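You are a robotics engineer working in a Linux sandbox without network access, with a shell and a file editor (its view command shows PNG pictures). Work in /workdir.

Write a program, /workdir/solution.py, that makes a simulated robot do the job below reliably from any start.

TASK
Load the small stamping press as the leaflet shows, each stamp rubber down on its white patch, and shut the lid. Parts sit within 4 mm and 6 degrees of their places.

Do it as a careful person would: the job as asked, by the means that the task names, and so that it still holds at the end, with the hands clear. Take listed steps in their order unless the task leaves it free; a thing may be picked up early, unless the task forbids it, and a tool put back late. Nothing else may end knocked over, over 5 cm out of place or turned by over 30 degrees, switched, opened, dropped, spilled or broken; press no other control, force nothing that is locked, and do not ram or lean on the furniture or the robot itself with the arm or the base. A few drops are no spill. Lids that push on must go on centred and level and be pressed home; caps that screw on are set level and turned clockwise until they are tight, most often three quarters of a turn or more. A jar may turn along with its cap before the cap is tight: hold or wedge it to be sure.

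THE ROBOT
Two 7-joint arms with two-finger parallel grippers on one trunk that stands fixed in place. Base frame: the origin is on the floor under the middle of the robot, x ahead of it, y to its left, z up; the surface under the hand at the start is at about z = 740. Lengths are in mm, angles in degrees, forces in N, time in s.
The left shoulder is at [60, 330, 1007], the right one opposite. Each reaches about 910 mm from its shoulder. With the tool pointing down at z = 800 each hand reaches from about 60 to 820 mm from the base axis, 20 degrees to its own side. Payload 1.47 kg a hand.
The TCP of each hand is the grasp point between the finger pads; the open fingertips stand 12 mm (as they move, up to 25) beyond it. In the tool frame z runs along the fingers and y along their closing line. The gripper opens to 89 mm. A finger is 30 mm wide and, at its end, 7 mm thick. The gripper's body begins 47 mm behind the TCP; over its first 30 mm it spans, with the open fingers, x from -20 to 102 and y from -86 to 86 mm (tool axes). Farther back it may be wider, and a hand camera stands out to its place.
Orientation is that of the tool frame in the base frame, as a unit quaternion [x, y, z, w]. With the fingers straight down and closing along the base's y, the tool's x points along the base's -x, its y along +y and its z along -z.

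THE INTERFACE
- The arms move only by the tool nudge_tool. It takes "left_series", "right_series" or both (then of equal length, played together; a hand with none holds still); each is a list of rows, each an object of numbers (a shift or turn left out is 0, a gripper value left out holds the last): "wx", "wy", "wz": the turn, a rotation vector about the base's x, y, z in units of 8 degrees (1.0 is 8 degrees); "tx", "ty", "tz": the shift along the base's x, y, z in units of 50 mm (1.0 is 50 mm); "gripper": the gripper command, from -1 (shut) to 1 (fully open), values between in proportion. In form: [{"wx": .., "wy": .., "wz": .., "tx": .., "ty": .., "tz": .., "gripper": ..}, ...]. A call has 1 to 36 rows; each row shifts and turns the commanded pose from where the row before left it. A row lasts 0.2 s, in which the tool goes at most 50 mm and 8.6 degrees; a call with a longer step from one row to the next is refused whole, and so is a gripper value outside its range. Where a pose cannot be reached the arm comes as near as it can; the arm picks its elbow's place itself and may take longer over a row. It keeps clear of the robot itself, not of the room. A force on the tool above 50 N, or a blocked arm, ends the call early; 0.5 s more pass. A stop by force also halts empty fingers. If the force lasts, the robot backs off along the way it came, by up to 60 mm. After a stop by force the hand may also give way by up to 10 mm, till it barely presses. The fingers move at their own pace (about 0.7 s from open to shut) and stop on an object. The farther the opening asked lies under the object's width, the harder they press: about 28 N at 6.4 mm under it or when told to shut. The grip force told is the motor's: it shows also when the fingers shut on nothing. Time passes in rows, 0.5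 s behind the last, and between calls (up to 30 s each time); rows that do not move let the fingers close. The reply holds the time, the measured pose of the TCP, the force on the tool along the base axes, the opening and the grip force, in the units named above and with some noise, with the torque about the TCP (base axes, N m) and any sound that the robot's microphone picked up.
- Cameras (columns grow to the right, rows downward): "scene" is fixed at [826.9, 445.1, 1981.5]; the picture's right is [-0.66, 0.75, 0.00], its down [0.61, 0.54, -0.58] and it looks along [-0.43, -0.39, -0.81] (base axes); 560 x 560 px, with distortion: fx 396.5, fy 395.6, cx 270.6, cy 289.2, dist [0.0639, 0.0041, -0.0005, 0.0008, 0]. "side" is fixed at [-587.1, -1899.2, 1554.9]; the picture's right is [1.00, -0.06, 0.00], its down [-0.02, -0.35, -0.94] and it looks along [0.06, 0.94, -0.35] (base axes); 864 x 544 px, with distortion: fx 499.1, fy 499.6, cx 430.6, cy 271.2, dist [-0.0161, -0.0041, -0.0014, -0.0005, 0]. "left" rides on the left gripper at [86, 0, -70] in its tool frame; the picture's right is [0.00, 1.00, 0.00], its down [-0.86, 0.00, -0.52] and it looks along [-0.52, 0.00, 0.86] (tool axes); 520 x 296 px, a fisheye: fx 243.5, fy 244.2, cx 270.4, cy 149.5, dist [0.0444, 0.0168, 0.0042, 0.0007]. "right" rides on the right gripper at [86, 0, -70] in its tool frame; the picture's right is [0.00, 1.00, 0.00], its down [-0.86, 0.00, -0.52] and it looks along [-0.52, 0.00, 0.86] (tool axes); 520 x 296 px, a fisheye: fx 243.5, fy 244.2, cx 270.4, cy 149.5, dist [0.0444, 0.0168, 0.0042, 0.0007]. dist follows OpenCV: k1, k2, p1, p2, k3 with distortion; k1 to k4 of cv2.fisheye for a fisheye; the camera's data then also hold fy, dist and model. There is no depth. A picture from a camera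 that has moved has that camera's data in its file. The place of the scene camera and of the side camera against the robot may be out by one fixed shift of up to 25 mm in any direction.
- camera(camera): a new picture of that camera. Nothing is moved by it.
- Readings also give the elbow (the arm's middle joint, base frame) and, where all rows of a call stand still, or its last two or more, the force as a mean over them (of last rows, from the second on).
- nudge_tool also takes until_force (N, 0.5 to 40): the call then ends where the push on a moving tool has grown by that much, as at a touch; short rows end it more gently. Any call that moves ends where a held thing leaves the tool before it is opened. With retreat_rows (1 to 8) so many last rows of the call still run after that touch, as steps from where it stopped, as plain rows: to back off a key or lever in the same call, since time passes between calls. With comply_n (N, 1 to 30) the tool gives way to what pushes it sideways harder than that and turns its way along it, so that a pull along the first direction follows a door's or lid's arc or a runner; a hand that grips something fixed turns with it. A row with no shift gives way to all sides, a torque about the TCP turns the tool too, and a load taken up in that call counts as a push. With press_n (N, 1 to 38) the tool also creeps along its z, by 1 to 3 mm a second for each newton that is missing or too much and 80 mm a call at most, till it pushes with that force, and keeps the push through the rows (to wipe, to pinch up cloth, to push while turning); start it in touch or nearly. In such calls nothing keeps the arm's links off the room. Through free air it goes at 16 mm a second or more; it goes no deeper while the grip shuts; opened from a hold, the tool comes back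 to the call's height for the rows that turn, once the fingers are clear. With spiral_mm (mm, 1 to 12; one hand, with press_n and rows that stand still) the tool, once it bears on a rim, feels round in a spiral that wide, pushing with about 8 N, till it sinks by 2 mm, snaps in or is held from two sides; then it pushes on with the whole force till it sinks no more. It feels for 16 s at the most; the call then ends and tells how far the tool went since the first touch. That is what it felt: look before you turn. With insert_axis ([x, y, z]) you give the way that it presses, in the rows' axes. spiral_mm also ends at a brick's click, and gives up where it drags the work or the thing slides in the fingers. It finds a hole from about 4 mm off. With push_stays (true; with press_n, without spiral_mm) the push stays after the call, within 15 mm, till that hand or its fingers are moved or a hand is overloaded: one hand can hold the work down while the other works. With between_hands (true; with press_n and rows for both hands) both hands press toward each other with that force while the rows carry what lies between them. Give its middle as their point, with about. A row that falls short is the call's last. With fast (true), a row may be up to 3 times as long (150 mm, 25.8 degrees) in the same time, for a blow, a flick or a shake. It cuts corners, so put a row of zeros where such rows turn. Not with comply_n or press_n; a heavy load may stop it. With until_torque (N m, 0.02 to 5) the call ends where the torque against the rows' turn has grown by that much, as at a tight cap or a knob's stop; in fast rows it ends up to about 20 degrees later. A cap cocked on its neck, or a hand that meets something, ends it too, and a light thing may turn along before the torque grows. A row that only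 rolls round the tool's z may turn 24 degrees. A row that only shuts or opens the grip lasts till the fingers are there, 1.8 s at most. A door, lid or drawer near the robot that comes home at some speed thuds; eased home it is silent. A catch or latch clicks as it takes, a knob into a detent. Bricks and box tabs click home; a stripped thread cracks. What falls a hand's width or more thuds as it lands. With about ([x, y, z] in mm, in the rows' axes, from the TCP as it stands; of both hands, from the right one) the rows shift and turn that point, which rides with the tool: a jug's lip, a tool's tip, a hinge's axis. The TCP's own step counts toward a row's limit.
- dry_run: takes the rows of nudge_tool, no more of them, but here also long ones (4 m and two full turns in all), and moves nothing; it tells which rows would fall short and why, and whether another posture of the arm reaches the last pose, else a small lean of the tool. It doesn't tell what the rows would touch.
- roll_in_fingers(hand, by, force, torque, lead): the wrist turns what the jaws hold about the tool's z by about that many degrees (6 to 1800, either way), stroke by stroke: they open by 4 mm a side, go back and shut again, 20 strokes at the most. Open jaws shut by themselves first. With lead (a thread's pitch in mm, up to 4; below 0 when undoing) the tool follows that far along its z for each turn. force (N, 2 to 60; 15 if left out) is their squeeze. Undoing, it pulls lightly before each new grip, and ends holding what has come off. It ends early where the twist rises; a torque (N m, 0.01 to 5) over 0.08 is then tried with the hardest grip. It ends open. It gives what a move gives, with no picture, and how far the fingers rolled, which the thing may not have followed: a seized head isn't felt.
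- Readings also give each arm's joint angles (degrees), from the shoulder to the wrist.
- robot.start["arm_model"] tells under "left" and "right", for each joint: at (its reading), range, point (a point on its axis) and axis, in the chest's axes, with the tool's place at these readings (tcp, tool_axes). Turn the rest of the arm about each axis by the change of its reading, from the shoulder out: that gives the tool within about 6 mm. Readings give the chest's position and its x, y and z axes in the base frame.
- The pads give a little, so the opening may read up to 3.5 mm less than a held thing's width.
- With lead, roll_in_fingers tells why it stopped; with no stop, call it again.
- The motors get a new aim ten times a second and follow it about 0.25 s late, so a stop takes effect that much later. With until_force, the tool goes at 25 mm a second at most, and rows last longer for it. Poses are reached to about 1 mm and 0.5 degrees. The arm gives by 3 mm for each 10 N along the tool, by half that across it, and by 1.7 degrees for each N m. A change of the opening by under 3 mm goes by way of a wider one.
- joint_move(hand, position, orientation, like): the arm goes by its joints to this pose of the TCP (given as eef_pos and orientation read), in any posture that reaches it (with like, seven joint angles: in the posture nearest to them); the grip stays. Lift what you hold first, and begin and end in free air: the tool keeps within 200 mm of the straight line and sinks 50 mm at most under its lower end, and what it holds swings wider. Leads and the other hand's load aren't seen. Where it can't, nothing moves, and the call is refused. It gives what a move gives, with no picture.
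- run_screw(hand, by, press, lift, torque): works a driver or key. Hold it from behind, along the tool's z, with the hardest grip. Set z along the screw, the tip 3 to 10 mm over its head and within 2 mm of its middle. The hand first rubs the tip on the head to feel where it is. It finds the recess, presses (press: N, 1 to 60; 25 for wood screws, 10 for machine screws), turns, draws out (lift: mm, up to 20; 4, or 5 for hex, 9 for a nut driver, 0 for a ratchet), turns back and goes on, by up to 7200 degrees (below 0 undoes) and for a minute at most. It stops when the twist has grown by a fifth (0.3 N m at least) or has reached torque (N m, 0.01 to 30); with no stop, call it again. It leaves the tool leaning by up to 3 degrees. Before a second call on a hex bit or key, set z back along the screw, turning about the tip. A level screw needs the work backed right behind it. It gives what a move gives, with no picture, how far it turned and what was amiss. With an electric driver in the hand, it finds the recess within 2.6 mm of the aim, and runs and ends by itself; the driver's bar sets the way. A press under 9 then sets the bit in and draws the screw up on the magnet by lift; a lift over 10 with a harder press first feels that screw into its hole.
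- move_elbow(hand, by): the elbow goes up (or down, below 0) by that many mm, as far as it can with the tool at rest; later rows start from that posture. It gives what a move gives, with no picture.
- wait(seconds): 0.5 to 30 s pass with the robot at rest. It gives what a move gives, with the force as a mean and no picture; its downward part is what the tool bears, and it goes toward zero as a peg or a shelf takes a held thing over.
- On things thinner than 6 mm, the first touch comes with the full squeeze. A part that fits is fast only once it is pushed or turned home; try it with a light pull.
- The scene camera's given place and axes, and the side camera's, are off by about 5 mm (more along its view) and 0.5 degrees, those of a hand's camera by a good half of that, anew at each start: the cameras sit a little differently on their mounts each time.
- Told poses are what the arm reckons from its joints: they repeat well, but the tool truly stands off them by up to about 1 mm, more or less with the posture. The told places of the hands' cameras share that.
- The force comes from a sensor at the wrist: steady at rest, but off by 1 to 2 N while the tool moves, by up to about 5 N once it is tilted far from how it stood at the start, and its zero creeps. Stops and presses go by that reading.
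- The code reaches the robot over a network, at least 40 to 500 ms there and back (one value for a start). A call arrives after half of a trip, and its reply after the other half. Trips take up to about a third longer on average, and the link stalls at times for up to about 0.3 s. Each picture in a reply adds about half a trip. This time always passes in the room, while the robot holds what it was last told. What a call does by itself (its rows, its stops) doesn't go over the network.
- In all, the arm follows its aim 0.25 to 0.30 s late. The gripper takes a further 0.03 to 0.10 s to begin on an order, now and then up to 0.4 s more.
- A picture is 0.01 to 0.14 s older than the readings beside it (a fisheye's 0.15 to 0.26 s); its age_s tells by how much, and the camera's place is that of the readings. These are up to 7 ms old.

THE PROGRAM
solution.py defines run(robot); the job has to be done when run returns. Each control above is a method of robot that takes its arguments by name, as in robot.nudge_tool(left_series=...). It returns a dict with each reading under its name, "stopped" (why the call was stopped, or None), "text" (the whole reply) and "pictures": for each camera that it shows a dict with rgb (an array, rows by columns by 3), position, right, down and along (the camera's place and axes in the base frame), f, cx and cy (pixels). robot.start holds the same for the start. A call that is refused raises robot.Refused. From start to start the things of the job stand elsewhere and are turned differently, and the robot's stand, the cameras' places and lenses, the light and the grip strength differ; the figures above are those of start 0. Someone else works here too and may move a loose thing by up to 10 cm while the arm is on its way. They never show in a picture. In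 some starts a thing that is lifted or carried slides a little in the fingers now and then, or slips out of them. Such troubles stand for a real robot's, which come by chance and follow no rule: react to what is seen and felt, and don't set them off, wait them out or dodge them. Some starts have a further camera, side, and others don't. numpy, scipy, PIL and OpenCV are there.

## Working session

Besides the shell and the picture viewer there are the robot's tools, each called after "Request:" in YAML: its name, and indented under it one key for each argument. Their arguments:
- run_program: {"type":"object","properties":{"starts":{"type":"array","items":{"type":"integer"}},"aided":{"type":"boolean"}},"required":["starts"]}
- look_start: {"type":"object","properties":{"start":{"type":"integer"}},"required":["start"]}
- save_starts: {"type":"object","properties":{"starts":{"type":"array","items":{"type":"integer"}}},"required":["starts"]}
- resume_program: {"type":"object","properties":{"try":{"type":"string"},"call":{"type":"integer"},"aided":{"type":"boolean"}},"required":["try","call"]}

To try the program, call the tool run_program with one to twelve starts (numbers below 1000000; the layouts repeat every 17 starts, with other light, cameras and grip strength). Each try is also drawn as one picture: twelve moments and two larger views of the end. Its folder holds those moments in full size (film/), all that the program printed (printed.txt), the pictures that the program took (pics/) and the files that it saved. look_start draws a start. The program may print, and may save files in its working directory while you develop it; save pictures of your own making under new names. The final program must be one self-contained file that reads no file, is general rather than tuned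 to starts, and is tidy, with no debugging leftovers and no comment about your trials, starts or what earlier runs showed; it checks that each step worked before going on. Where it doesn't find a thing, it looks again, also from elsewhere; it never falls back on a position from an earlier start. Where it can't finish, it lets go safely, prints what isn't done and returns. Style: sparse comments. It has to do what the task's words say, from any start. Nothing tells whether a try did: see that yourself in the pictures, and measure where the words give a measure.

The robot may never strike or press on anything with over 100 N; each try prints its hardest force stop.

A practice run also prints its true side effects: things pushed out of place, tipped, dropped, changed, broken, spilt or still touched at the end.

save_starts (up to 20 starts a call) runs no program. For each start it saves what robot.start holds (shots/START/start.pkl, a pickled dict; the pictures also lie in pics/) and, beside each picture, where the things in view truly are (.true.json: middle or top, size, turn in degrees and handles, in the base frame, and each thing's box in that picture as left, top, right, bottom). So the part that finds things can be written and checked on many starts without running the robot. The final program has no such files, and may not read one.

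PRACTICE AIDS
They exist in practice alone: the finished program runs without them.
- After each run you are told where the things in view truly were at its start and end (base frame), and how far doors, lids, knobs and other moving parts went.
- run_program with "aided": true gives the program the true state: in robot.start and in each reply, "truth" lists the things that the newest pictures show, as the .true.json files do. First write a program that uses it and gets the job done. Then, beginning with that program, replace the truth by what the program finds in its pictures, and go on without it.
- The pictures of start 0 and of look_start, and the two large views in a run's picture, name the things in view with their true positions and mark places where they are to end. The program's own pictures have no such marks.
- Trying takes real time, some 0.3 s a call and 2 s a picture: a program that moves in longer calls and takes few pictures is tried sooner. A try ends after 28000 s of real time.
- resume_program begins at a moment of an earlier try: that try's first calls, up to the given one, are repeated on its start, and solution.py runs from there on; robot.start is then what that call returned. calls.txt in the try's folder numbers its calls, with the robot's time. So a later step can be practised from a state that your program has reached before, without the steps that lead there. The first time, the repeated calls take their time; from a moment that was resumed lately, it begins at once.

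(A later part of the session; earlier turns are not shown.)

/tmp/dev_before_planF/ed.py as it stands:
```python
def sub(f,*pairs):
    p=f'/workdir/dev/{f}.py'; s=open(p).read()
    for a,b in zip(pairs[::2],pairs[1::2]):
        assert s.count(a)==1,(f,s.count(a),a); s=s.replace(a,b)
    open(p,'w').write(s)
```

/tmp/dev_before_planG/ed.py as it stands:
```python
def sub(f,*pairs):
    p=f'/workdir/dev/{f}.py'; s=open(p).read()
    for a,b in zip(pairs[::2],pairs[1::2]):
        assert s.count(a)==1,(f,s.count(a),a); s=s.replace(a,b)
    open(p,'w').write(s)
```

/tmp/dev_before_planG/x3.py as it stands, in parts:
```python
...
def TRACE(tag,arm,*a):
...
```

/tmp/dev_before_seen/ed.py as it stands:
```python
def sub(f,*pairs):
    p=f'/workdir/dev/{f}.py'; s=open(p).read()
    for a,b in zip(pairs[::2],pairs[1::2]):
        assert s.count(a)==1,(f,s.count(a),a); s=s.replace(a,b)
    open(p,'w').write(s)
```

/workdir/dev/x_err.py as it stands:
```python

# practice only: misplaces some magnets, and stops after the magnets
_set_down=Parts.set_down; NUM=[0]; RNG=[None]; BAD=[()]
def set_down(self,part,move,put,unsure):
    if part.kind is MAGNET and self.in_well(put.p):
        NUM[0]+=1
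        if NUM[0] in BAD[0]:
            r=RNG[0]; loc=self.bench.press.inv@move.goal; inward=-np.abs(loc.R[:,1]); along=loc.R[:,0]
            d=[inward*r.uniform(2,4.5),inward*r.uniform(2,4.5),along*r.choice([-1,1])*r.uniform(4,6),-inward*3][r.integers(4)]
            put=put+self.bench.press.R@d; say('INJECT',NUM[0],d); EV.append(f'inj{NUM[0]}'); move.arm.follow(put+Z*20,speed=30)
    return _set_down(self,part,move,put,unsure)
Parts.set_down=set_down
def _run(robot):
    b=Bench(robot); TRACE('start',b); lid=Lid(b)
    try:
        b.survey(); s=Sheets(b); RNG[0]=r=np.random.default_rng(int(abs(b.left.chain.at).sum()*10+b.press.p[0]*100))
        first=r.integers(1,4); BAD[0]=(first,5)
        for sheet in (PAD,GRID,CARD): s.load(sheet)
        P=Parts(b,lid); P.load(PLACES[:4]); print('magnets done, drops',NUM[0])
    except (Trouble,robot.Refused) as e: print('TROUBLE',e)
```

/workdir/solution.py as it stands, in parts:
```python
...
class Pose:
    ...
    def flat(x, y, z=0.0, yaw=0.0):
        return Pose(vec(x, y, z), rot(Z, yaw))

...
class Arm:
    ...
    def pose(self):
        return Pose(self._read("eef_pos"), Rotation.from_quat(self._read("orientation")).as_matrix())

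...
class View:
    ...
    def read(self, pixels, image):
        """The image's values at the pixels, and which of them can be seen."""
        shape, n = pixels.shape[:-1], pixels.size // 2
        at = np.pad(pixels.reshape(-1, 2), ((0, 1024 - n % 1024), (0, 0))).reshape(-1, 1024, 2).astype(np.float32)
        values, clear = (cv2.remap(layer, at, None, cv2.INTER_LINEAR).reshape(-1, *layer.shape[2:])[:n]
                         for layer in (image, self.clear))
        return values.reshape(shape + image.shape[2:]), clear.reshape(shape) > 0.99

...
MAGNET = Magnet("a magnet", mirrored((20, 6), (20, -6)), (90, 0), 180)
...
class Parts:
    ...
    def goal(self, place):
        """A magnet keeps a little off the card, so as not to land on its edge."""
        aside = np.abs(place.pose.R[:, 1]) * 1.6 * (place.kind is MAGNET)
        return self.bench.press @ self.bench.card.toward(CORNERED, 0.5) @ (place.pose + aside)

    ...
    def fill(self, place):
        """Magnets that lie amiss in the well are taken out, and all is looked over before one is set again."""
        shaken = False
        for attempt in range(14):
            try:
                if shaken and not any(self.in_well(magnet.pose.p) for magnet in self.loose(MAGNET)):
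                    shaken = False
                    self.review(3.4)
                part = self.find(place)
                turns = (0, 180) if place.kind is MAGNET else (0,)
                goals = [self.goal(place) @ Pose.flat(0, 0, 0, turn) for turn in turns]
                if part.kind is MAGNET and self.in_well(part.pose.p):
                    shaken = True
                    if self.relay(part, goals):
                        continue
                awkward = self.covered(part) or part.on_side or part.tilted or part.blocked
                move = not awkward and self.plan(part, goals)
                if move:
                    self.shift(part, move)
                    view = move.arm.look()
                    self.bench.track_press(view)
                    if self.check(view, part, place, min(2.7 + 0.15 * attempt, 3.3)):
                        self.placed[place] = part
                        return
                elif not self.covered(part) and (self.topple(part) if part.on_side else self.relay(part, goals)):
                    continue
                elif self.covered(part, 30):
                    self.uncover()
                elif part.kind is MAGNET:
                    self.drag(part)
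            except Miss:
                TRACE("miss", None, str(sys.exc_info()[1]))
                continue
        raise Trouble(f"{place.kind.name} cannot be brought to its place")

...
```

```bash
cd /workdir && cp -r dev /tmp/dev_before_lead && python3 - <<'E'
exec(open('dev/ed.py').read())
sub('p3c','''        """Magnets that lie amiss in the well are taken out, and all is looked over before one is set again."""
        shaken = False
''','''        """Magnets that lie amiss in the well are taken out, and all is looked over before one is set again.
        The next aim makes up for a part of the miss along the card's edge."""
        shaken, lead = False, 0.0
''')
sub('p3c','''                goals = [self.goal(place) @ Pose.flat(0, 0, 0, turn) for turn in turns]
''','''                goals = [self.goal(place) @ Pose.flat(lead, 0, 0, turn) for turn in turns]
''')
sub('p3c','''                        self.placed[place] = part
                        return
''','''                        self.placed[place] = part
                        return
                    miss = self.goal(place).inv @ part.pose.p
                    if part.kind is MAGNET and np.linalg.norm(miss) < 5:
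                        lead = np.clip(lead - 0.6 * miss[0], -2, 2)
                        TRACE("lead", None, lead)
''')
E
sh mk.sh dev/x3.py dev/x_err.py && python3 -c "import ast;ast.parse(open('solution.py').read())"
```

```text
(no output)
```

Request:
run_program:
  starts: [524,531,532,533,534,535,536,537]
  aided: true

```text
start 524: the program ran to its end; ended at 1381 s after 824 calls; force stops 0; side effects: none; picture: runs/099_start524/film.png
truly, at the start (base frame, mm): small stamping press middle [517.0, -57.0, 749.0], turned 106.0 degrees; daisy rubber stamp middle [695.0, 362.0, 752.0], turned 90.0 degrees; butterfly rubber stamp middle [695.0, 298.0, 752.0], turned 90.0 degrees; star rubber stamp middle [696.0, 234.0, 752.0], turned 90.0 degrees; leaf rubber stamp middle [628.0, 370.0, 752.0], turned 90.0 degrees; heart rubber stamp middle [627.0, 322.0, 752.0], turned 90.0 degrees; greeting rubber stamp middle [628.0, 248.0, 752.0], turned 90.0 degrees; teal magnet middle [432.0, 222.0, 744.0], turned 162.0 degrees; teal magnet middle [757.0, 316.0, 744.0], turned -126.0 degrees; teal magnet middle [552.0, 287.0, 752.0], turned -168.0 degrees; teal magnet middle [489.0, 284.0, 752.0], turned 50.0 degrees; lilac card panel middle [579.0, -277.0, 803.0], turned -90.0 degrees; magnetic grid sheet middle [578.0, -317.0, 820.0], turned -90.0 degrees; thick foam pad middle [578.0, -357.0, 820.0], turned 90.0 degrees; stamp board middle [610.0, 300.0, 744.0], turned -90.0 degrees; sheet holder middle [578.0, -317.0, 756.0], turned -90.0 degrees
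truly, at the end (base frame, mm): small stamping press middle [519.0, -56.0, 749.0], turned 107.0 degrees; daisy rubber stamp middle [695.0, 362.0, 752.0], turned 90.0 degrees; butterfly rubber stamp middle [695.0, 298.0, 752.0], turned 90.0 degrees; star rubber stamp middle [696.0, 234.0, 752.0], turned 90.0 degrees; leaf rubber stamp middle [628.0, 370.0, 752.0], turned 90.0 degrees; heart rubber stamp middle [627.0, 322.0, 752.0], turned 90.0 degrees; greeting rubber stamp middle [628.0, 248.0, 752.0], turned 90.0 degrees; teal magnet middle [567.0, 3.0, 753.0], turned -163.0 degrees; teal magnet middle [480.0, -24.0, 753.0], turned 17.0 degrees; teal magnet middle [449.0, -70.0, 753.0], turned 107.0 degrees; teal magnet middle [464.0, -120.0, 753.0], turned 107.0 degrees; lilac card panel middle [542.0, -72.0, 750.0], turned 107.0 degrees; magnetic grid sheet middle [520.0, -59.0, 749.0], turned 107.0 degrees; thick foam pad middle [521.0, -60.0, 746.0], turned 107.0 degrees; small press lid middle [464.0, 125.0, 760.0], turned to 178.0 degrees (shut 0.0, open 178.0); sheet holder middle [579.0, -317.0, 756.0], turned -90.0 degrees
truly, parts that move: small press lid turns from 0 (shut) to 178 (open) degrees: 178 at the start, 45.4 to 178 on the way, 178 at the end
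magnets done, drops 7
fo1.2 gr0.4 li0.8 te3.0 te2.2 te1.2 te1.2 st323.7/y163 bu416.4/y178 da502.5/y163 gr302.0/y163 le474.3/y143 he395.6/y163 lid[178.0] inj1 709miss 873miss inj5

start 531: the program ran to its end; ended at 496 s after 285 calls; force stops 0; side effects: none; picture: runs/099_start531/film.png
truly, at the start (base frame, mm): small stamping press middle [579.0, -95.0, 749.0], turned 160.0 degrees; daisy rubber stamp middle [745.0, 262.0, 752.0], turned 90.0 degrees; butterfly rubber stamp middle [745.0, 198.0, 752.0], turned 90.0 degrees; star rubber stamp middle [746.0, 134.0, 752.0], turned 90.0 degrees; leaf rubber stamp middle [678.0, 270.0, 752.0], turned 90.0 degrees; heart rubber stamp middle [677.0, 222.0, 752.0], turned 90.0 degrees; greeting rubber stamp middle [678.0, 148.0, 752.0], turned 90.0 degrees; teal magnet middle [490.0, 216.0, 744.0], turned -36.0 degrees; teal magnet middle [818.0, 175.0, 744.0], turned -98.0 degrees; teal magnet middle [596.0, 347.0, 744.0], turned -79.0 degrees; teal magnet middle [520.0, 339.0, 744.0], turned -15.0 degrees; lilac card panel middle [698.0, -392.0, 803.0], turned -96.0 degrees; magnetic grid sheet middle [693.0, -432.0, 820.0], turned -96.0 degrees; thick foam pad middle [689.0, -472.0, 820.0], turned 84.0 degrees; stamp board middle [660.0, 200.0, 744.0], turned -90.0 degrees; teal napkin middle [667.0, 462.0, 762.0], its own corners [[576.0, 526.0, 783.0], [590.0, 397.0, 744.0], [749.0, 404.0, 744.0], [724.0, 523.0, 744.0]], 29% lying open
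truly, at the end (base frame, mm): small stamping press middle [579.0, -95.0, 749.0], turned 160.0 degrees; daisy rubber stamp middle [745.0, 262.0, 752.0], turned 90.0 degrees; butterfly rubber stamp middle [745.0, 198.0, 752.0], turned 90.0 degrees; star rubber stamp middle [746.0, 134.0, 752.0], turned 90.0 degrees; leaf rubber stamp middle [678.0, 270.0, 752.0], turned 90.0 degrees; heart rubber stamp middle [677.0, 222.0, 752.0], turned 90.0 degrees; greeting rubber stamp middle [678.0, 148.0, 752.0], turned 90.0 degrees; teal magnet middle [490.0, 216.0, 744.0], turned -36.0 degrees; teal magnet middle [818.0, 175.0, 744.0], turned -98.0 degrees; teal magnet middle [520.0, 339.0, 744.0], turned -15.0 degrees; lilac card panel middle [698.0, -392.0, 803.0], turned 84.0 degrees; magnetic grid sheet middle [693.0, -432.0, 820.0], turned 84.0 degrees; thick foam pad middle [579.0, -100.0, 760.0], turned 160.0 degrees; small press lid middle [400.0, -31.0, 760.0], turned to 178.0 degrees (shut 0.0, open 178.0); stamp board middle [660.0, 200.0, 744.0], turned -90.0 degrees; press leaflet middle [911.0, -90.0, 873.0], turned -88.0 degrees
truly, parts that move: small press lid turns from 0 (shut) to 178 (open) degrees: 178 at the start, 178 to 178 on the way, 178 at the end
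TROUBLE the foam pad does not lie flat in the well
fo14.9 gr360.7/y-76/t90 li324.7/y-76/t90 te407.3/y-16 te378.1/y-16 te325.1/y74 te248.3/y74 st274.2/y110 bu374.9/y125 da416.6/y110 gr186.1/y110 le292.5/y-88/t0 he299.5/y110 lid[178.0]

start 532: the program ran to its end; ended at 1073 s after 589 calls; force stops 0; side effects: none; picture: runs/099_start532/film.png
truly, at the start (base frame, mm): small stamping press middle [678.0, -73.0, 749.0], turned -90.0 degrees; daisy rubber stamp middle [745.0, 262.0, 752.0], turned 90.0 degrees; butterfly rubber stamp middle [745.0, 198.0, 752.0], turned 90.0 degrees; star rubber stamp middle [746.0, 134.0, 752.0], turned 90.0 degrees; leaf rubber stamp middle [678.0, 270.0, 752.0], turned 90.0 degrees; heart rubber stamp middle [677.0, 222.0, 752.0], turned 90.0 degrees; greeting rubber stamp middle [678.0, 148.0, 752.0], turned 90.0 degrees; teal magnet middle [707.0, 355.0, 744.0], turned -148.0 degrees; teal magnet middle [523.0, 306.0, 744.0], turned -122.0 degrees; teal magnet middle [800.0, 170.0, 746.0], turned -96.0 degrees; teal magnet middle [552.0, 90.0, 751.0], turned 95.0 degrees; lilac card panel middle [639.0, -412.0, 803.0], turned -78.0 degrees; magnetic grid sheet middle [648.0, -451.0, 820.0], turned -78.0 degrees; thick foam pad middle [657.0, -490.0, 820.0], turned 102.0 degrees; stamp board middle [660.0, 200.0, 744.0], turned -90.0 degrees; small press lid middle [678.0, -262.0, 760.0], turned to 178.0 degrees (shut 0.0, open 178.0)
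truly, at the end (base frame, mm): small stamping press middle [678.0, -73.0, 749.0], turned -90.0 degrees; daisy rubber stamp middle [745.0, 262.0, 752.0], turned 90.0 degrees; butterfly rubber stamp middle [745.0, 198.0, 752.0], turned 90.0 degrees; star rubber stamp middle [746.0, 134.0, 752.0], turned 90.0 degrees; leaf rubber stamp middle [678.0, 270.0, 752.0], turned 90.0 degrees; heart rubber stamp middle [677.0, 222.0, 752.0], turned 90.0 degrees; greeting rubber stamp middle [678.0, 148.0, 752.0], turned 90.0 degrees; teal magnet middle [747.0, -25.0, 753.0], turned 90.0 degrees; teal magnet middle [748.0, -79.0, 753.0], turned 90.0 degrees; teal magnet middle [614.0, -115.0, 753.0], turned 0.0 degrees; teal magnet middle [705.0, -115.0, 753.0], turned -180.0 degrees; lilac card panel middle [660.0, -52.0, 750.0], turned -90.0 degrees; magnetic grid sheet middle [677.0, -69.0, 749.0], turned -90.0 degrees; thick foam pad middle [677.0, -70.0, 746.0], turned -90.0 degrees; small press lid middle [678.0, -262.0, 760.0], turned to 178.0 degrees (shut 0.0, open 178.0); press leaflet middle [905.0, -85.0, 873.0], turned -90.0 degrees
truly, parts that move: small press lid turns from 0 (shut) to 178 (open) degrees: 178 at the start, 178 to 178 on the way, 178 at the end; brown carton back bottom flap turns from 90 (shut) to 0 (open) degrees: 0 at the start, 0 to 0 on the way, 0 at the end
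magnets done, drops 6
fo1.1 gr1.1 li0.4 te0.4 te1.4 te0.8 te1.3 st231.4 bu280.2/y15 da294.7 gr216.2 le288.6/y-20 he274.9 lid[178.0] inj1 600miss inj5

start 533: the program ran to its end; ended at 822 s after 568 calls; force stops 0; side effects: none; picture: runs/099_start533/film.png
truly, at the start (base frame, mm): small stamping press middle [550.0, -2.0, 749.0], turned 92.0 degrees; daisy rubber stamp middle [745.0, 412.0, 752.0], turned 90.0 degrees; butterfly rubber stamp middle [745.0, 348.0, 752.0], turned 90.0 degrees; star rubber stamp middle [746.0, 284.0, 752.0], turned 90.0 degrees; leaf rubber stamp middle [678.0, 420.0, 752.0], turned 90.0 degrees; heart rubber stamp middle [677.0, 372.0, 752.0], turned 90.0 degrees; greeting rubber stamp middle [678.0, 298.0, 752.0], turned 90.0 degrees; teal magnet middle [619.0, 321.0, 752.0], turned -139.0 degrees; teal magnet middle [681.0, 517.0, 744.0], turned -50.0 degrees; teal magnet middle [581.0, 487.0, 744.0], turned 111.0 degrees; teal magnet middle [699.0, 100.0, 744.0], turned 105.0 degrees; lilac card panel middle [611.0, -245.0, 803.0], turned -67.0 degrees; magnetic grid sheet middle [627.0, -282.0, 820.0], turned -67.0 degrees; thick foam pad middle [642.0, -319.0, 820.0], turned 113.0 degrees; small press lid middle [544.0, 188.0, 760.0], turned to 178.0 degrees (shut 0.0, open 178.0); sheet holder middle [627.0, -282.0, 756.0], turned -67.0 degrees
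truly, at the end (base frame, mm): small stamping press middle [550.0, -2.0, 749.0], turned 92.0 degrees; daisy rubber stamp middle [745.0, 412.0, 752.0], turned 90.0 degrees; butterfly rubber stamp middle [745.0, 348.0, 752.0], turned 90.0 degrees; star rubber stamp middle [746.0, 284.0, 752.0], turned 90.0 degrees; leaf rubber stamp middle [678.0, 420.0, 752.0], turned 90.0 degrees; heart rubber stamp middle [677.0, 372.0, 752.0], turned 90.0 degrees; greeting rubber stamp middle [678.0, 298.0, 752.0], turned 90.0 degrees; teal magnet middle [611.0, 44.0, 753.0], turned -178.0 degrees; teal magnet middle [521.0, 40.0, 753.0], turned 2.0 degrees; teal magnet middle [479.0, 2.0, 753.0], turned 92.0 degrees; teal magnet middle [481.0, -53.0, 753.0], turned 92.0 degrees; lilac card panel middle [568.0, -23.0, 750.0], turned 92.0 degrees; magnetic grid sheet middle [550.0, -6.0, 749.0], turned 92.0 degrees; thick foam pad middle [549.0, -6.0, 746.0], turned 92.0 degrees; small press lid middle [544.0, 188.0, 760.0], turned to 178.0 degrees (shut 0.0, open 178.0); sheet holder middle [626.0, -281.0, 756.0], turned -67.0 degrees
truly, parts that move: small press lid turns from 0 (shut) to 178 (open) degrees: 178 at the start, 178 to 178 on the way, 178 at the end
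magnets done, drops 7
fo1.2 gr0.5 li0.7 te2.1 te2.2 te1.6 te2.5 st331.3/y178 bu414.7/y-167 da507.3/y178 gr320.8/y178 le486.4/y158 he405.8/y178 lid[178.0] 396miss inj2 inj5

start 534: the program ran to its end; ended at 884 s after 570 calls; force stops 0; side effects: none; picture: runs/099_start534/film.png
truly, at the start (base frame, mm): small stamping press middle [608.0, -35.0, 749.0], turned 171.0 degrees; daisy rubber stamp middle [695.0, 412.0, 752.0], turned 90.0 degrees; butterfly rubber stamp middle [695.0, 348.0, 752.0], turned 90.0 degrees; star rubber stamp middle [696.0, 284.0, 752.0], turned 90.0 degrees; leaf rubber stamp middle [628.0, 420.0, 752.0], turned 90.0 degrees; heart rubber stamp middle [627.0, 372.0, 752.0], turned 90.0 degrees; greeting rubber stamp middle [628.0, 298.0, 752.0], turned 90.0 degrees; teal magnet middle [525.0, 260.0, 752.0], turned -170.0 degrees; teal magnet middle [384.0, 363.0, 744.0], turned -1.0 degrees; teal magnet middle [450.0, 225.0, 744.0], turned 91.0 degrees; teal magnet middle [452.0, 85.0, 744.0], turned 56.0 degrees; lilac card panel middle [598.0, -253.0, 803.0], turned -77.0 degrees; magnetic grid sheet middle [607.0, -292.0, 820.0], turned -77.0 degrees; thick foam pad middle [615.0, -331.0, 820.0], turned 103.0 degrees; small press lid middle [421.0, -5.0, 760.0], turned to 178.0 degrees (shut 0.0, open 178.0); sheet holder middle [607.0, -292.0, 756.0], turned -77.0 degrees
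truly, at the end (base frame, mm): small stamping press middle [608.0, -35.0, 749.0], turned 171.0 degrees; daisy rubber stamp middle [695.0, 412.0, 752.0], turned 90.0 degrees; butterfly rubber stamp middle [695.0, 348.0, 752.0], turned 90.0 degrees; star rubber stamp middle [696.0, 284.0, 752.0], turned 90.0 degrees; leaf rubber stamp middle [628.0, 420.0, 752.0], turned 90.0 degrees; heart rubber stamp middle [627.0, 372.0, 752.0], turned 90.0 degrees; greeting rubber stamp middle [628.0, 298.0, 752.0], turned 90.0 degrees; teal magnet middle [589.0, -103.0, 753.0], turned 171.0 degrees; teal magnet middle [643.0, -111.0, 753.0], turned -9.0 degrees; teal magnet middle [561.0, -55.0, 753.0], turned 82.0 degrees; teal magnet middle [574.0, 34.0, 753.0], turned 81.0 degrees; lilac card panel middle [631.0, -21.0, 750.0], turned 171.0 degrees; magnetic grid sheet middle [611.0, -35.0, 749.0], turned 171.0 degrees; thick foam pad middle [611.0, -36.0, 746.0], turned 171.0 degrees; small press lid middle [421.0, -5.0, 760.0], turned to 178.0 degrees (shut 0.0, open 178.0); sheet holder middle [607.0, -292.0, 756.0], turned -78.0 degrees
truly, parts that move: small press lid turns from 0 (shut) to 178 (open) degrees: 178 at the start, 44.6 to 178 on the way, 178 at the end
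magnets done, drops 6
fo0.7 gr0.7 li1.1 te1.7 te1.5 te2.0 te2.5 st319.6/y99 bu430.6/y114 da480.0/y99 gr260.7/y99 le432.0/y79 he376.6/y99 lid[178.0] inj1 inj5

start 535: the program ran to its end; ended at 758 s after 510 calls; force stops 0; side effects: none; picture: runs/099_start535/film.png
truly, at the start (base frame, mm): small stamping press middle [524.0, -30.0, 749.0], turned 114.0 degrees; daisy rubber stamp middle [695.0, 362.0, 752.0], turned 90.0 degrees; butterfly rubber stamp middle [695.0, 298.0, 752.0], turned 90.0 degrees; star rubber stamp middle [696.0, 234.0, 752.0], turned 90.0 degrees; leaf rubber stamp middle [628.0, 370.0, 752.0], turned 90.0 degrees; heart rubber stamp middle [627.0, 322.0, 752.0], turned 90.0 degrees; greeting rubber stamp middle [628.0, 248.0, 752.0], turned 90.0 degrees; teal magnet middle [761.0, 440.0, 744.0], turned 138.0 degrees; teal magnet middle [723.0, 46.0, 744.0], turned -56.0 degrees; teal magnet middle [721.0, 110.0, 744.0], turned 83.0 degrees; teal magnet middle [678.0, 143.0, 744.0], turned 109.0 degrees; lilac card panel middle [578.0, -309.0, 803.0], turned -95.0 degrees; magnetic grid sheet middle [574.0, -349.0, 820.0], turned -95.0 degrees; thick foam pad middle [570.0, -389.0, 820.0], turned 85.0 degrees; sheet holder middle [574.0, -349.0, 756.0], turned -95.0 degrees; small press lid middle [446.0, 143.0, 760.0], turned to 178.0 degrees (shut 0.0, open 178.0)
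truly, at the end (base frame, mm): small stamping press middle [524.0, -30.0, 749.0], turned 114.0 degrees; daisy rubber stamp middle [695.0, 362.0, 752.0], turned 90.0 degrees; butterfly rubber stamp middle [695.0, 298.0, 752.0], turned 90.0 degrees; star rubber stamp middle [696.0, 234.0, 752.0], turned 90.0 degrees; leaf rubber stamp middle [628.0, 370.0, 752.0], turned 90.0 degrees; heart rubber stamp middle [627.0, 322.0, 752.0], turned 90.0 degrees; greeting rubber stamp middle [559.0, 289.0, 752.0], turned 92.0 degrees; teal magnet middle [564.0, 36.0, 753.0], turned -156.0 degrees; teal magnet middle [482.0, -1.0, 753.0], turned 24.0 degrees; teal magnet middle [479.0, -102.0, 753.0], turned 114.0 degrees; teal magnet middle [456.0, -50.0, 753.0], turned 114.0 degrees; lilac card panel middle [549.0, -42.0, 750.0], turned 114.0 degrees; magnetic grid sheet middle [525.0, -33.0, 749.0], turned 114.0 degrees; thick foam pad middle [526.0, -34.0, 746.0], turned 114.0 degrees; small press lid middle [446.0, 143.0, 760.0], turned to 178.0 degrees (shut 0.0, open 178.0); press leaflet middle [855.0, 15.0, 873.0], turned -90.0 degrees
truly, parts that move: small press lid turns from 0 (shut) to 178 (open) degrees: 178 at the start, 178 to 178 on the way, 178 at the end
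magnets done, drops 6
fo1.0 gr0.5 li0.4 te1.3 te2.1 te2.0 te2.7 st299.0/y156 bu395.2/y171 da475.2/y156 gr308.8/y158 le312.7/y-44/t0 he364.1/y156 lid[178.0] inj3 inj5

start 536: the program ran to its end; ended at 881 s after 484 calls; force stops 0; side effects: none; picture: runs/099_start536/film.png
truly, at the start (base frame, mm): small stamping press middle [555.0, 66.0, 749.0], turned -73.0 degrees; daisy rubber stamp middle [745.0, 412.0, 752.0], turned 90.0 degrees; butterfly rubber stamp middle [745.0, 348.0, 752.0], turned 90.0 degrees; star rubber stamp middle [746.0, 284.0, 752.0], turned 90.0 degrees; leaf rubber stamp middle [678.0, 420.0, 752.0], turned 90.0 degrees; heart rubber stamp middle [677.0, 372.0, 752.0], turned 90.0 degrees; greeting rubber stamp middle [678.0, 298.0, 752.0], turned 90.0 degrees; teal magnet middle [444.0, 241.0, 744.0], turned -154.0 degrees; teal magnet middle [683.0, 504.0, 744.0], turned 54.0 degrees; teal magnet middle [831.0, 427.0, 744.0], turned 144.0 degrees; teal magnet middle [530.0, 455.0, 750.0], turned 128.0 degrees; lilac card panel middle [638.0, -250.0, 803.0], turned -89.0 degrees; magnetic grid sheet middle [639.0, -290.0, 820.0], turned 91.0 degrees; thick foam pad middle [640.0, -330.0, 820.0], turned 92.0 degrees; small press lid middle [611.0, -115.0, 760.0], turned to 178.0 degrees (shut 0.0, open 178.0); sheet holder middle [639.0, -290.0, 756.0], turned -89.0 degrees
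truly, at the end (base frame, mm): small stamping press middle [555.0, 66.0, 749.0], turned -73.0 degrees; daisy rubber stamp middle [745.0, 412.0, 752.0], turned 90.0 degrees; butterfly rubber stamp middle [745.0, 348.0, 752.0], turned 90.0 degrees; star rubber stamp middle [746.0, 284.0, 752.0], turned 90.0 degrees; leaf rubber stamp middle [678.0, 420.0, 752.0], turned 90.0 degrees; heart rubber stamp middle [677.0, 372.0, 752.0], turned 90.0 degrees; greeting rubber stamp middle [678.0, 298.0, 752.0], turned 90.0 degrees; teal magnet middle [506.0, 5.0, 753.0], turned -163.0 degrees; teal magnet middle [607.0, 132.0, 753.0], turned 108.0 degrees; teal magnet middle [623.0, 78.0, 753.0], turned 107.0 degrees; teal magnet middle [593.0, 32.0, 753.0], turned -163.0 degrees; lilac card panel middle [531.0, 81.0, 750.0], turned -73.0 degrees; magnetic grid sheet middle [554.0, 69.0, 749.0], turned -73.0 degrees; thick foam pad middle [553.0, 68.0, 746.0], turned -73.0 degrees; small press lid middle [611.0, -115.0, 760.0], turned to 178.0 degrees (shut 0.0, open 178.0); stamp board middle [660.0, 350.0, 744.0], turned -90.0 degrees
truly, parts that move: small press lid turns from 0 (shut) to 178 (open) degrees: 178 at the start, 178 to 178 on the way, 178 at the end; brown carton back bottom flap turns from 90 (shut) to 0 (open) degrees: 0 at the start, 0 to 0 on the way, 0 at the end; brown carton left bottom flap turns from 90 (shut) to 0 (open) degrees: 0 at the start, 0 to 0 on the way, 0 at the end
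magnets done, drops 6
fo1.7 gr0.3 li0.5 te0.4 te1.2 te2.3 te3.0 st305.9/y-17 bu317.4/y-2 da347.4/y-17 gr310.4/y-17 le354.4/y-37 he336.0/y-17 lid[178.0] inj1 inj5

start 537: the program ran to its end; ended at 1113 s after 677 calls; force stops 0; side effects: none; picture: runs/099_start537/film.png
truly, at the start (base frame, mm): small stamping press middle [406.0, 0.0, 749.0], turned 79.0 degrees; daisy rubber stamp middle [695.0, 412.0, 752.0], turned 90.0 degrees; butterfly rubber stamp middle [695.0, 348.0, 752.0], turned 90.0 degrees; star rubber stamp middle [697.0, 284.0, 752.0], turned 90.0 degrees; leaf rubber stamp middle [628.0, 420.0, 752.0], turned 90.0 degrees; heart rubber stamp middle [628.0, 372.0, 752.0], turned 90.0 degrees; greeting rubber stamp middle [628.0, 298.0, 752.0], turned 90.0 degrees; teal magnet middle [446.0, 205.0, 744.0], turned -30.0 degrees; teal magnet middle [756.0, 360.0, 744.0], turned -135.0 degrees; teal magnet middle [460.0, 282.0, 744.0], turned -84.0 degrees; teal magnet middle [384.0, 310.0, 744.0], turned 97.0 degrees; lilac card panel middle [579.0, -231.0, 803.0], turned -114.0 degrees; magnetic grid sheet middle [562.0, -268.0, 820.0], turned -114.0 degrees; thick foam pad middle [546.0, -304.0, 820.0], turned 66.0 degrees; sheet holder middle [562.0, -268.0, 756.0], turned -114.0 degrees; small press lid middle [441.0, 187.0, 760.0], turned to 178.0 degrees (shut 0.0, open 178.0)
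truly, at the end (base frame, mm): small stamping press middle [406.0, 1.0, 749.0], turned 79.0 degrees; daisy rubber stamp middle [695.0, 412.0, 752.0], turned 90.0 degrees; butterfly rubber stamp middle [669.0, 364.0, 752.0], turned 90.0 degrees; star rubber stamp middle [697.0, 284.0, 752.0], turned 90.0 degrees; leaf rubber stamp middle [628.0, 420.0, 752.0], turned 90.0 degrees; heart rubber stamp middle [628.0, 372.0, 752.0], turned 90.0 degrees; greeting rubber stamp middle [628.0, 298.0, 752.0], turned 90.0 degrees; teal magnet middle [476.0, 31.0, 753.0], turned -11.0 degrees; teal magnet middle [328.0, -33.0, 753.0], turned -101.0 degrees; teal magnet middle [387.0, 47.0, 753.0], turned -11.0 degrees; teal magnet middle [339.0, 21.0, 753.0], turned 79.0 degrees; lilac card panel middle [419.0, -23.0, 750.0], turned 79.0 degrees; magnetic grid sheet middle [404.0, -3.0, 749.0], turned 79.0 degrees; thick foam pad middle [404.0, -3.0, 746.0], turned 79.0 degrees; small press lid middle [441.0, 187.0, 760.0], turned to 178.0 degrees (shut 0.0, open 178.0); sheet holder middle [563.0, -268.0, 756.0], turned -114.0 degrees
truly, parts that move: small press lid turns from 0 (shut) to 178 (open) degrees: 178 at the start, 44.2 to 178 on the way, 178 at the end
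magnets done, drops 6
fo1.5 gr1.5 li0.8 te1.4 te0.8 te0.5 te1.2 st390.6/y-169 bu458.4/y-154 da552.0/y-169 gr363.1/y-169 le520.8/y171 he443.4/y-169 lid[178.0] 459miss inj1 inj5
```

```bash
cd /workdir && cat runs/099_start531/trace.txt | cut -c1-170
```

```text
78 tray [671.8 459.3 765. ] 179.9 0.88 
102 pinch None  r o4.1
106 out  r o4.1 |thick  hand[ 0.2 -0.2 72.9] y83 t90
REFUSED joint_move it found no way there; nothing moved
REFUSED joint_move it found no way there; nothing moved
REFUSED joint_move it found no way there; nothing moved
REFUSED joint_move it found no way there; nothing moved
REFUSED joint_move it found no way there; nothing moved
REFUSED joint_move it found no way there; nothing moved
REFUSED joint_move it found no way there; nothing moved
116 track False 1.0 0.10 0.48  r o4.1
116 hover  r o4.1 |thick  hand[ 1.1  1.  73.6] y83 t50 |press  [-306.8 -118.2  873. ] y112 t0
129 side 11.5  r o4.1 |thick  [ -8.4  -5.4 818. ] y-6 t50
132 pushed -0.15  r o4.1
132 pushed -0.15  r o4.1
132 pushed -0.15  r o4.1
134 floor -5.9  r o4.1 |thick  [ -9.8   1.5 812. ] y-1 t48
148 ladder 4.8  r o50.3 |thick  [ -1.6   2.4 771. ] y0 t15
152 ladder  r o50.3 |thick  [  1.2   3.4 760. ] y1 t0
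160 track False 0.59 0.71 -0.48  r o88.4
167 feel [0. 0.] 12.6  r o0.0
181 fallen [ -1.3  -1.1 762.5] -0.00 [0.  0.1 1. ]  r o88.8
197 slide [ 1.3  1.1 -0. ] [-0.2  0.4  5.1]  r o50.0
202 track False 0.57 0.43 0.01  r o88.8
209 feel [0. 0.] 12.5  r o0.0
223 fallen [ -1.3  -1.2 763. ] -0.08 [0.  0.1 1. ]  r o88.4
240 slide [ 1.3  1.2 -0. ] [-0.4  0.6  5.1]  r o49.6 |thick  [  2.7   5.  760. ] y0 t0
245 track False 0.57 0.32 0.00  r o88.4
251 feel [0. 0.] 12.7  r o0.0
266 fallen [  0.6   0.7 764.3] 1.0 [-0.  0.  1.]  r o88.8
282 slide [-0.6 -0.7 -0. ] [-0.9 -0.4  4.5]  r o50.0 |thick  [  1.8   4.7 760. ] y0 t0
287 track False 0.57 0.39 -0.00  r o88.8
294 feel [0. 0.] 12.4  r o0.0
308 fallen [ -1.3  -1.2 762.7] -0.16 [0.  0.1 1. ]  r o88.8
324 slide [ 1.3  1.2 -0. ] [0.4 0.7 5.3]  r o50.0
329 track False 0.58 0.23 0.01  r o88.8
336 feel [0. 0.] 12.7  r o0.0
350 fallen [ -1.6  -1.  763. ] -0.11 [0.  0.1 1. ]  r o88.8
367 slide [ 1.6  1.  -0. ] [1.5 0.6 3.6]  r o49.6
372 track False 0.59 0.46 -0.03  r o88.8
378 feel [0. 0.] 12.6  r o0.0
393 fallen [ -0.9  -1.1 763.3] -0.12 [0.  0.1 1. ]  r o88.4
409 slide [ 0.9  1.1 -0. ] [-0.6  0.7  4.6]  r o50.0
414 track False 0.58 0.10 0.04  r o88.4
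421 feel [0. 0.] 12.5  r o0.0
435 fallen [  1.4  -0.7 763.9] -0.08 [-0.   0.1  1. ]  r o88.4
452 slide [-1.4  0.7 -0. ] [-1.6  1.1  4.3]  r o49.6 |thick  [  0.9   4.4 760. ] y0 t0
456 track False 0.57 0.13 -0.02  r o88.4
463 feel [0. 0.] 12.6  r o0.0
477 fallen [ -0.9  -0.9 763.2] -0.03 [0.  0.1 1. ]  r o88.8
494 slide [ 0.9  0.9 -0. ] [1.8 0.9 4.1]  r o49.6
END fo14.9 gr360.7/y-76/t90 li324.7/y-76/t90 te407.3/y-16 te378.1/y-16 te325.1/y74 te248.3/y74 st274.2/y110 bu374.9/y125 da416.6/y110 gr186.1/y110 le292.5/y-88/t0 he299.5
```

View /workdir/runs/099_start531/film.png

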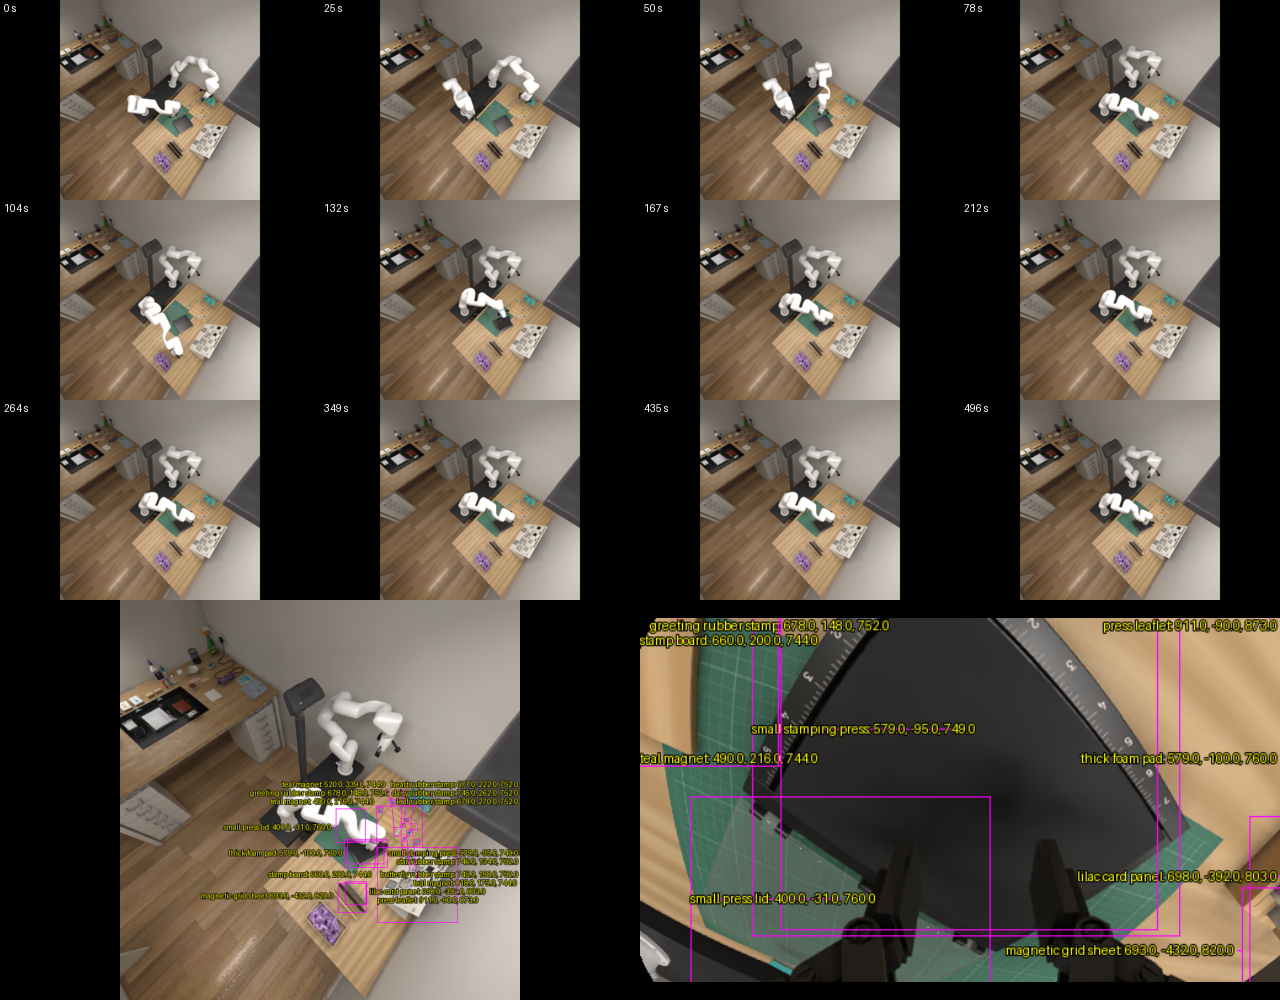

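```bash
cd /workdir && grep -h -E "^[0-9]+ floor" runs/0[6-9]*/trace.txt | awk '{print $3}' | python3 -c "
import sys,numpy as np
v=[float(x) for x in sys.stdin if x.strip()!='None'];v=np.array(v);print(len(v),np.percentile(v,[0,1,5,50,95,99,100]).round(1),np.sort(v)[:12])"
grep -l -E "^[0-9]+ fallen" runs/*/trace.txt | tr '\n' ' '; echo; grep -E "^[0-9]+ feel \[0. 0.\] ([3-9]|1[0-9])" runs/0[6-9]*/trace.txt | cut -c1-80 | awk -F: '{print $1}' | uniq -c; cat runs/099_start531/calls.txt | sed -n 40,75p | cut -c1-120; grep -n "def find_fallen" -A32 dev/p2*.py | cut -d- -f3- 
```

```text
323 [-8.  -6.5 -3.2  0.9  3.6  4.6  5.5] [-8.  -7.5 -7.2 -6.5 -6.4 -5.9 -5.1 -5.  -5.  -5.  -4.6 -4.5]
runs/039_start110/trace.txt runs/039_start111/trace.txt runs/039_start112/trace.txt runs/039_start113/trace.txt runs/039_start114/trace.txt runs/039_start116/trace.txt runs/039_start117/trace.txt runs/040_start118/trace.txt runs/040_start119/trace.txt runs/040_start121/trace.txt runs/040_start122/trace.txt runs/041_start118/trace.txt runs/041_start120/trace.txt runs/041_start122/trace.txt runs/041_start123/trace.txt runs/057_start223/trace.txt runs/098_start526/trace.txt runs/099_start531/trace.txt 
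      1 runs/069_start246/trace.txt
      1 runs/070_start254/trace.txt
      1 runs/070_start256/trace.txt
      1 runs/071_start263/trace.txt
      1 runs/071_start266/trace.txt
      1 runs/071_start268/trace.txt
      1 runs/072_start271/trace.txt
      2 runs/072_start272/trace.txt
      1 runs/078_start284/trace.txt
      1 runs/078_start289/trace.txt
      1 runs/081_start292/trace.txt
      1 runs/087_start501/trace.txt
      1 runs/087_start511/trace.txt
      1 runs/087_start513/trace.txt
      1 runs/098_start523/trace.txt
      3 runs/098_start526/trace.txt
      1 runs/098_start527/trace.txt
      1 runs/098_start528/trace.txt
      2 runs/099_start524/trace.txt
      8 runs/099_start531/trace.txt
      1 runs/099_start535/trace.txt
      1 runs/099_start537/trace.txt
40 65.8 s camera
41 68.5 s joint_move
42 69.7 s wait
43 69.9 s camera
44 72.7 s joint_move
45 73.9 s wait
46 74.1 s camera
47 76.7 s joint_move
48 77.9 s wait
49 78.0 s camera
50 81.8 s joint_move
51 83.0 s wait
52 83.1 s camera
53 84.5 s joint_move
54 85.9 s wait
55 86.1 s camera
56 87.3 s joint_move
57 88.7 s wait
58 88.8 s camera
59 91.4 s nudge_tool
60 97.9 s joint_move
61 100.6 s nudge_tool
62 101.8 s nudge_tool
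63 103.9 s nudge_tool
64 106.4 s nudge_tool
65 107.5 s joint_move
66 110.6 s joint_move
67 114.8 s joint_move
68 116.0 s wait
69 116.2 s camera
70 117.6 s nudge_tool
71 118.5 s nudge_tool
72 119.4 s nudge_tool
73 120.3 s nudge_tool
74 124.6 s nudge_tool
75 129.3 s nudge_tool
dev/p2.py:257:def find_fallen(views, sheet, press):
    """A sheet that lies on the press, in the press's frame."""
    def marks(view, pose, reach):
        return [find_edges(view, pose, edges, view.rgb, reach, 6)]

    step, half, found = 2.0, 130, []
    edges = outline((*sheet.half[:2], 0), 100 * Z, 5, sheet.half[2] * Z)
    points = press @ plane((0, 0), (half * step,) * 2, step, RIM)
    maps = [np.dstack(view.sample(points, view.logs)).astype(np.float32) for view in views]
    for yaw in range(-48, 49, 3):
        score = 0
        for axis in (0, 1):
            kernel = np.zeros([int(2 * sheet.half[i] / step) + 1 for i in (1 - axis, axis)], np.float32)
            kernel[[0, -1]] = 0.25 / kernel.shape[1]
            agreed = cv2.filter2D(agreed_steps(maps, yaw + 90 * axis, 3), -1, kernel)
            score = score + np.rot90(agreed, -axis)
        for row, column in np.argwhere((score > 0.35) & (score == cv2.dilate(score, np.ones((11, 11))))):
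            middle = rot(Z, yaw) @ vec(column - half, row - half, 0) * step
            found.append((score[row, column], press @ Pose.flat(*middle[:2], RIM, yaw)))
    fits = [fit_marks(views, pose, marks, (10, 10, 6, 5, 5, 4), (8, 4, 2, 2))
            for _, pose in sorted(found, key=lambda f: -f[0])[:8]]
    pose, share = max(fits, key=lambda fit: fit[1], default=(None, 0))
    return press.inv @ pose if share > 0.5 else None
```

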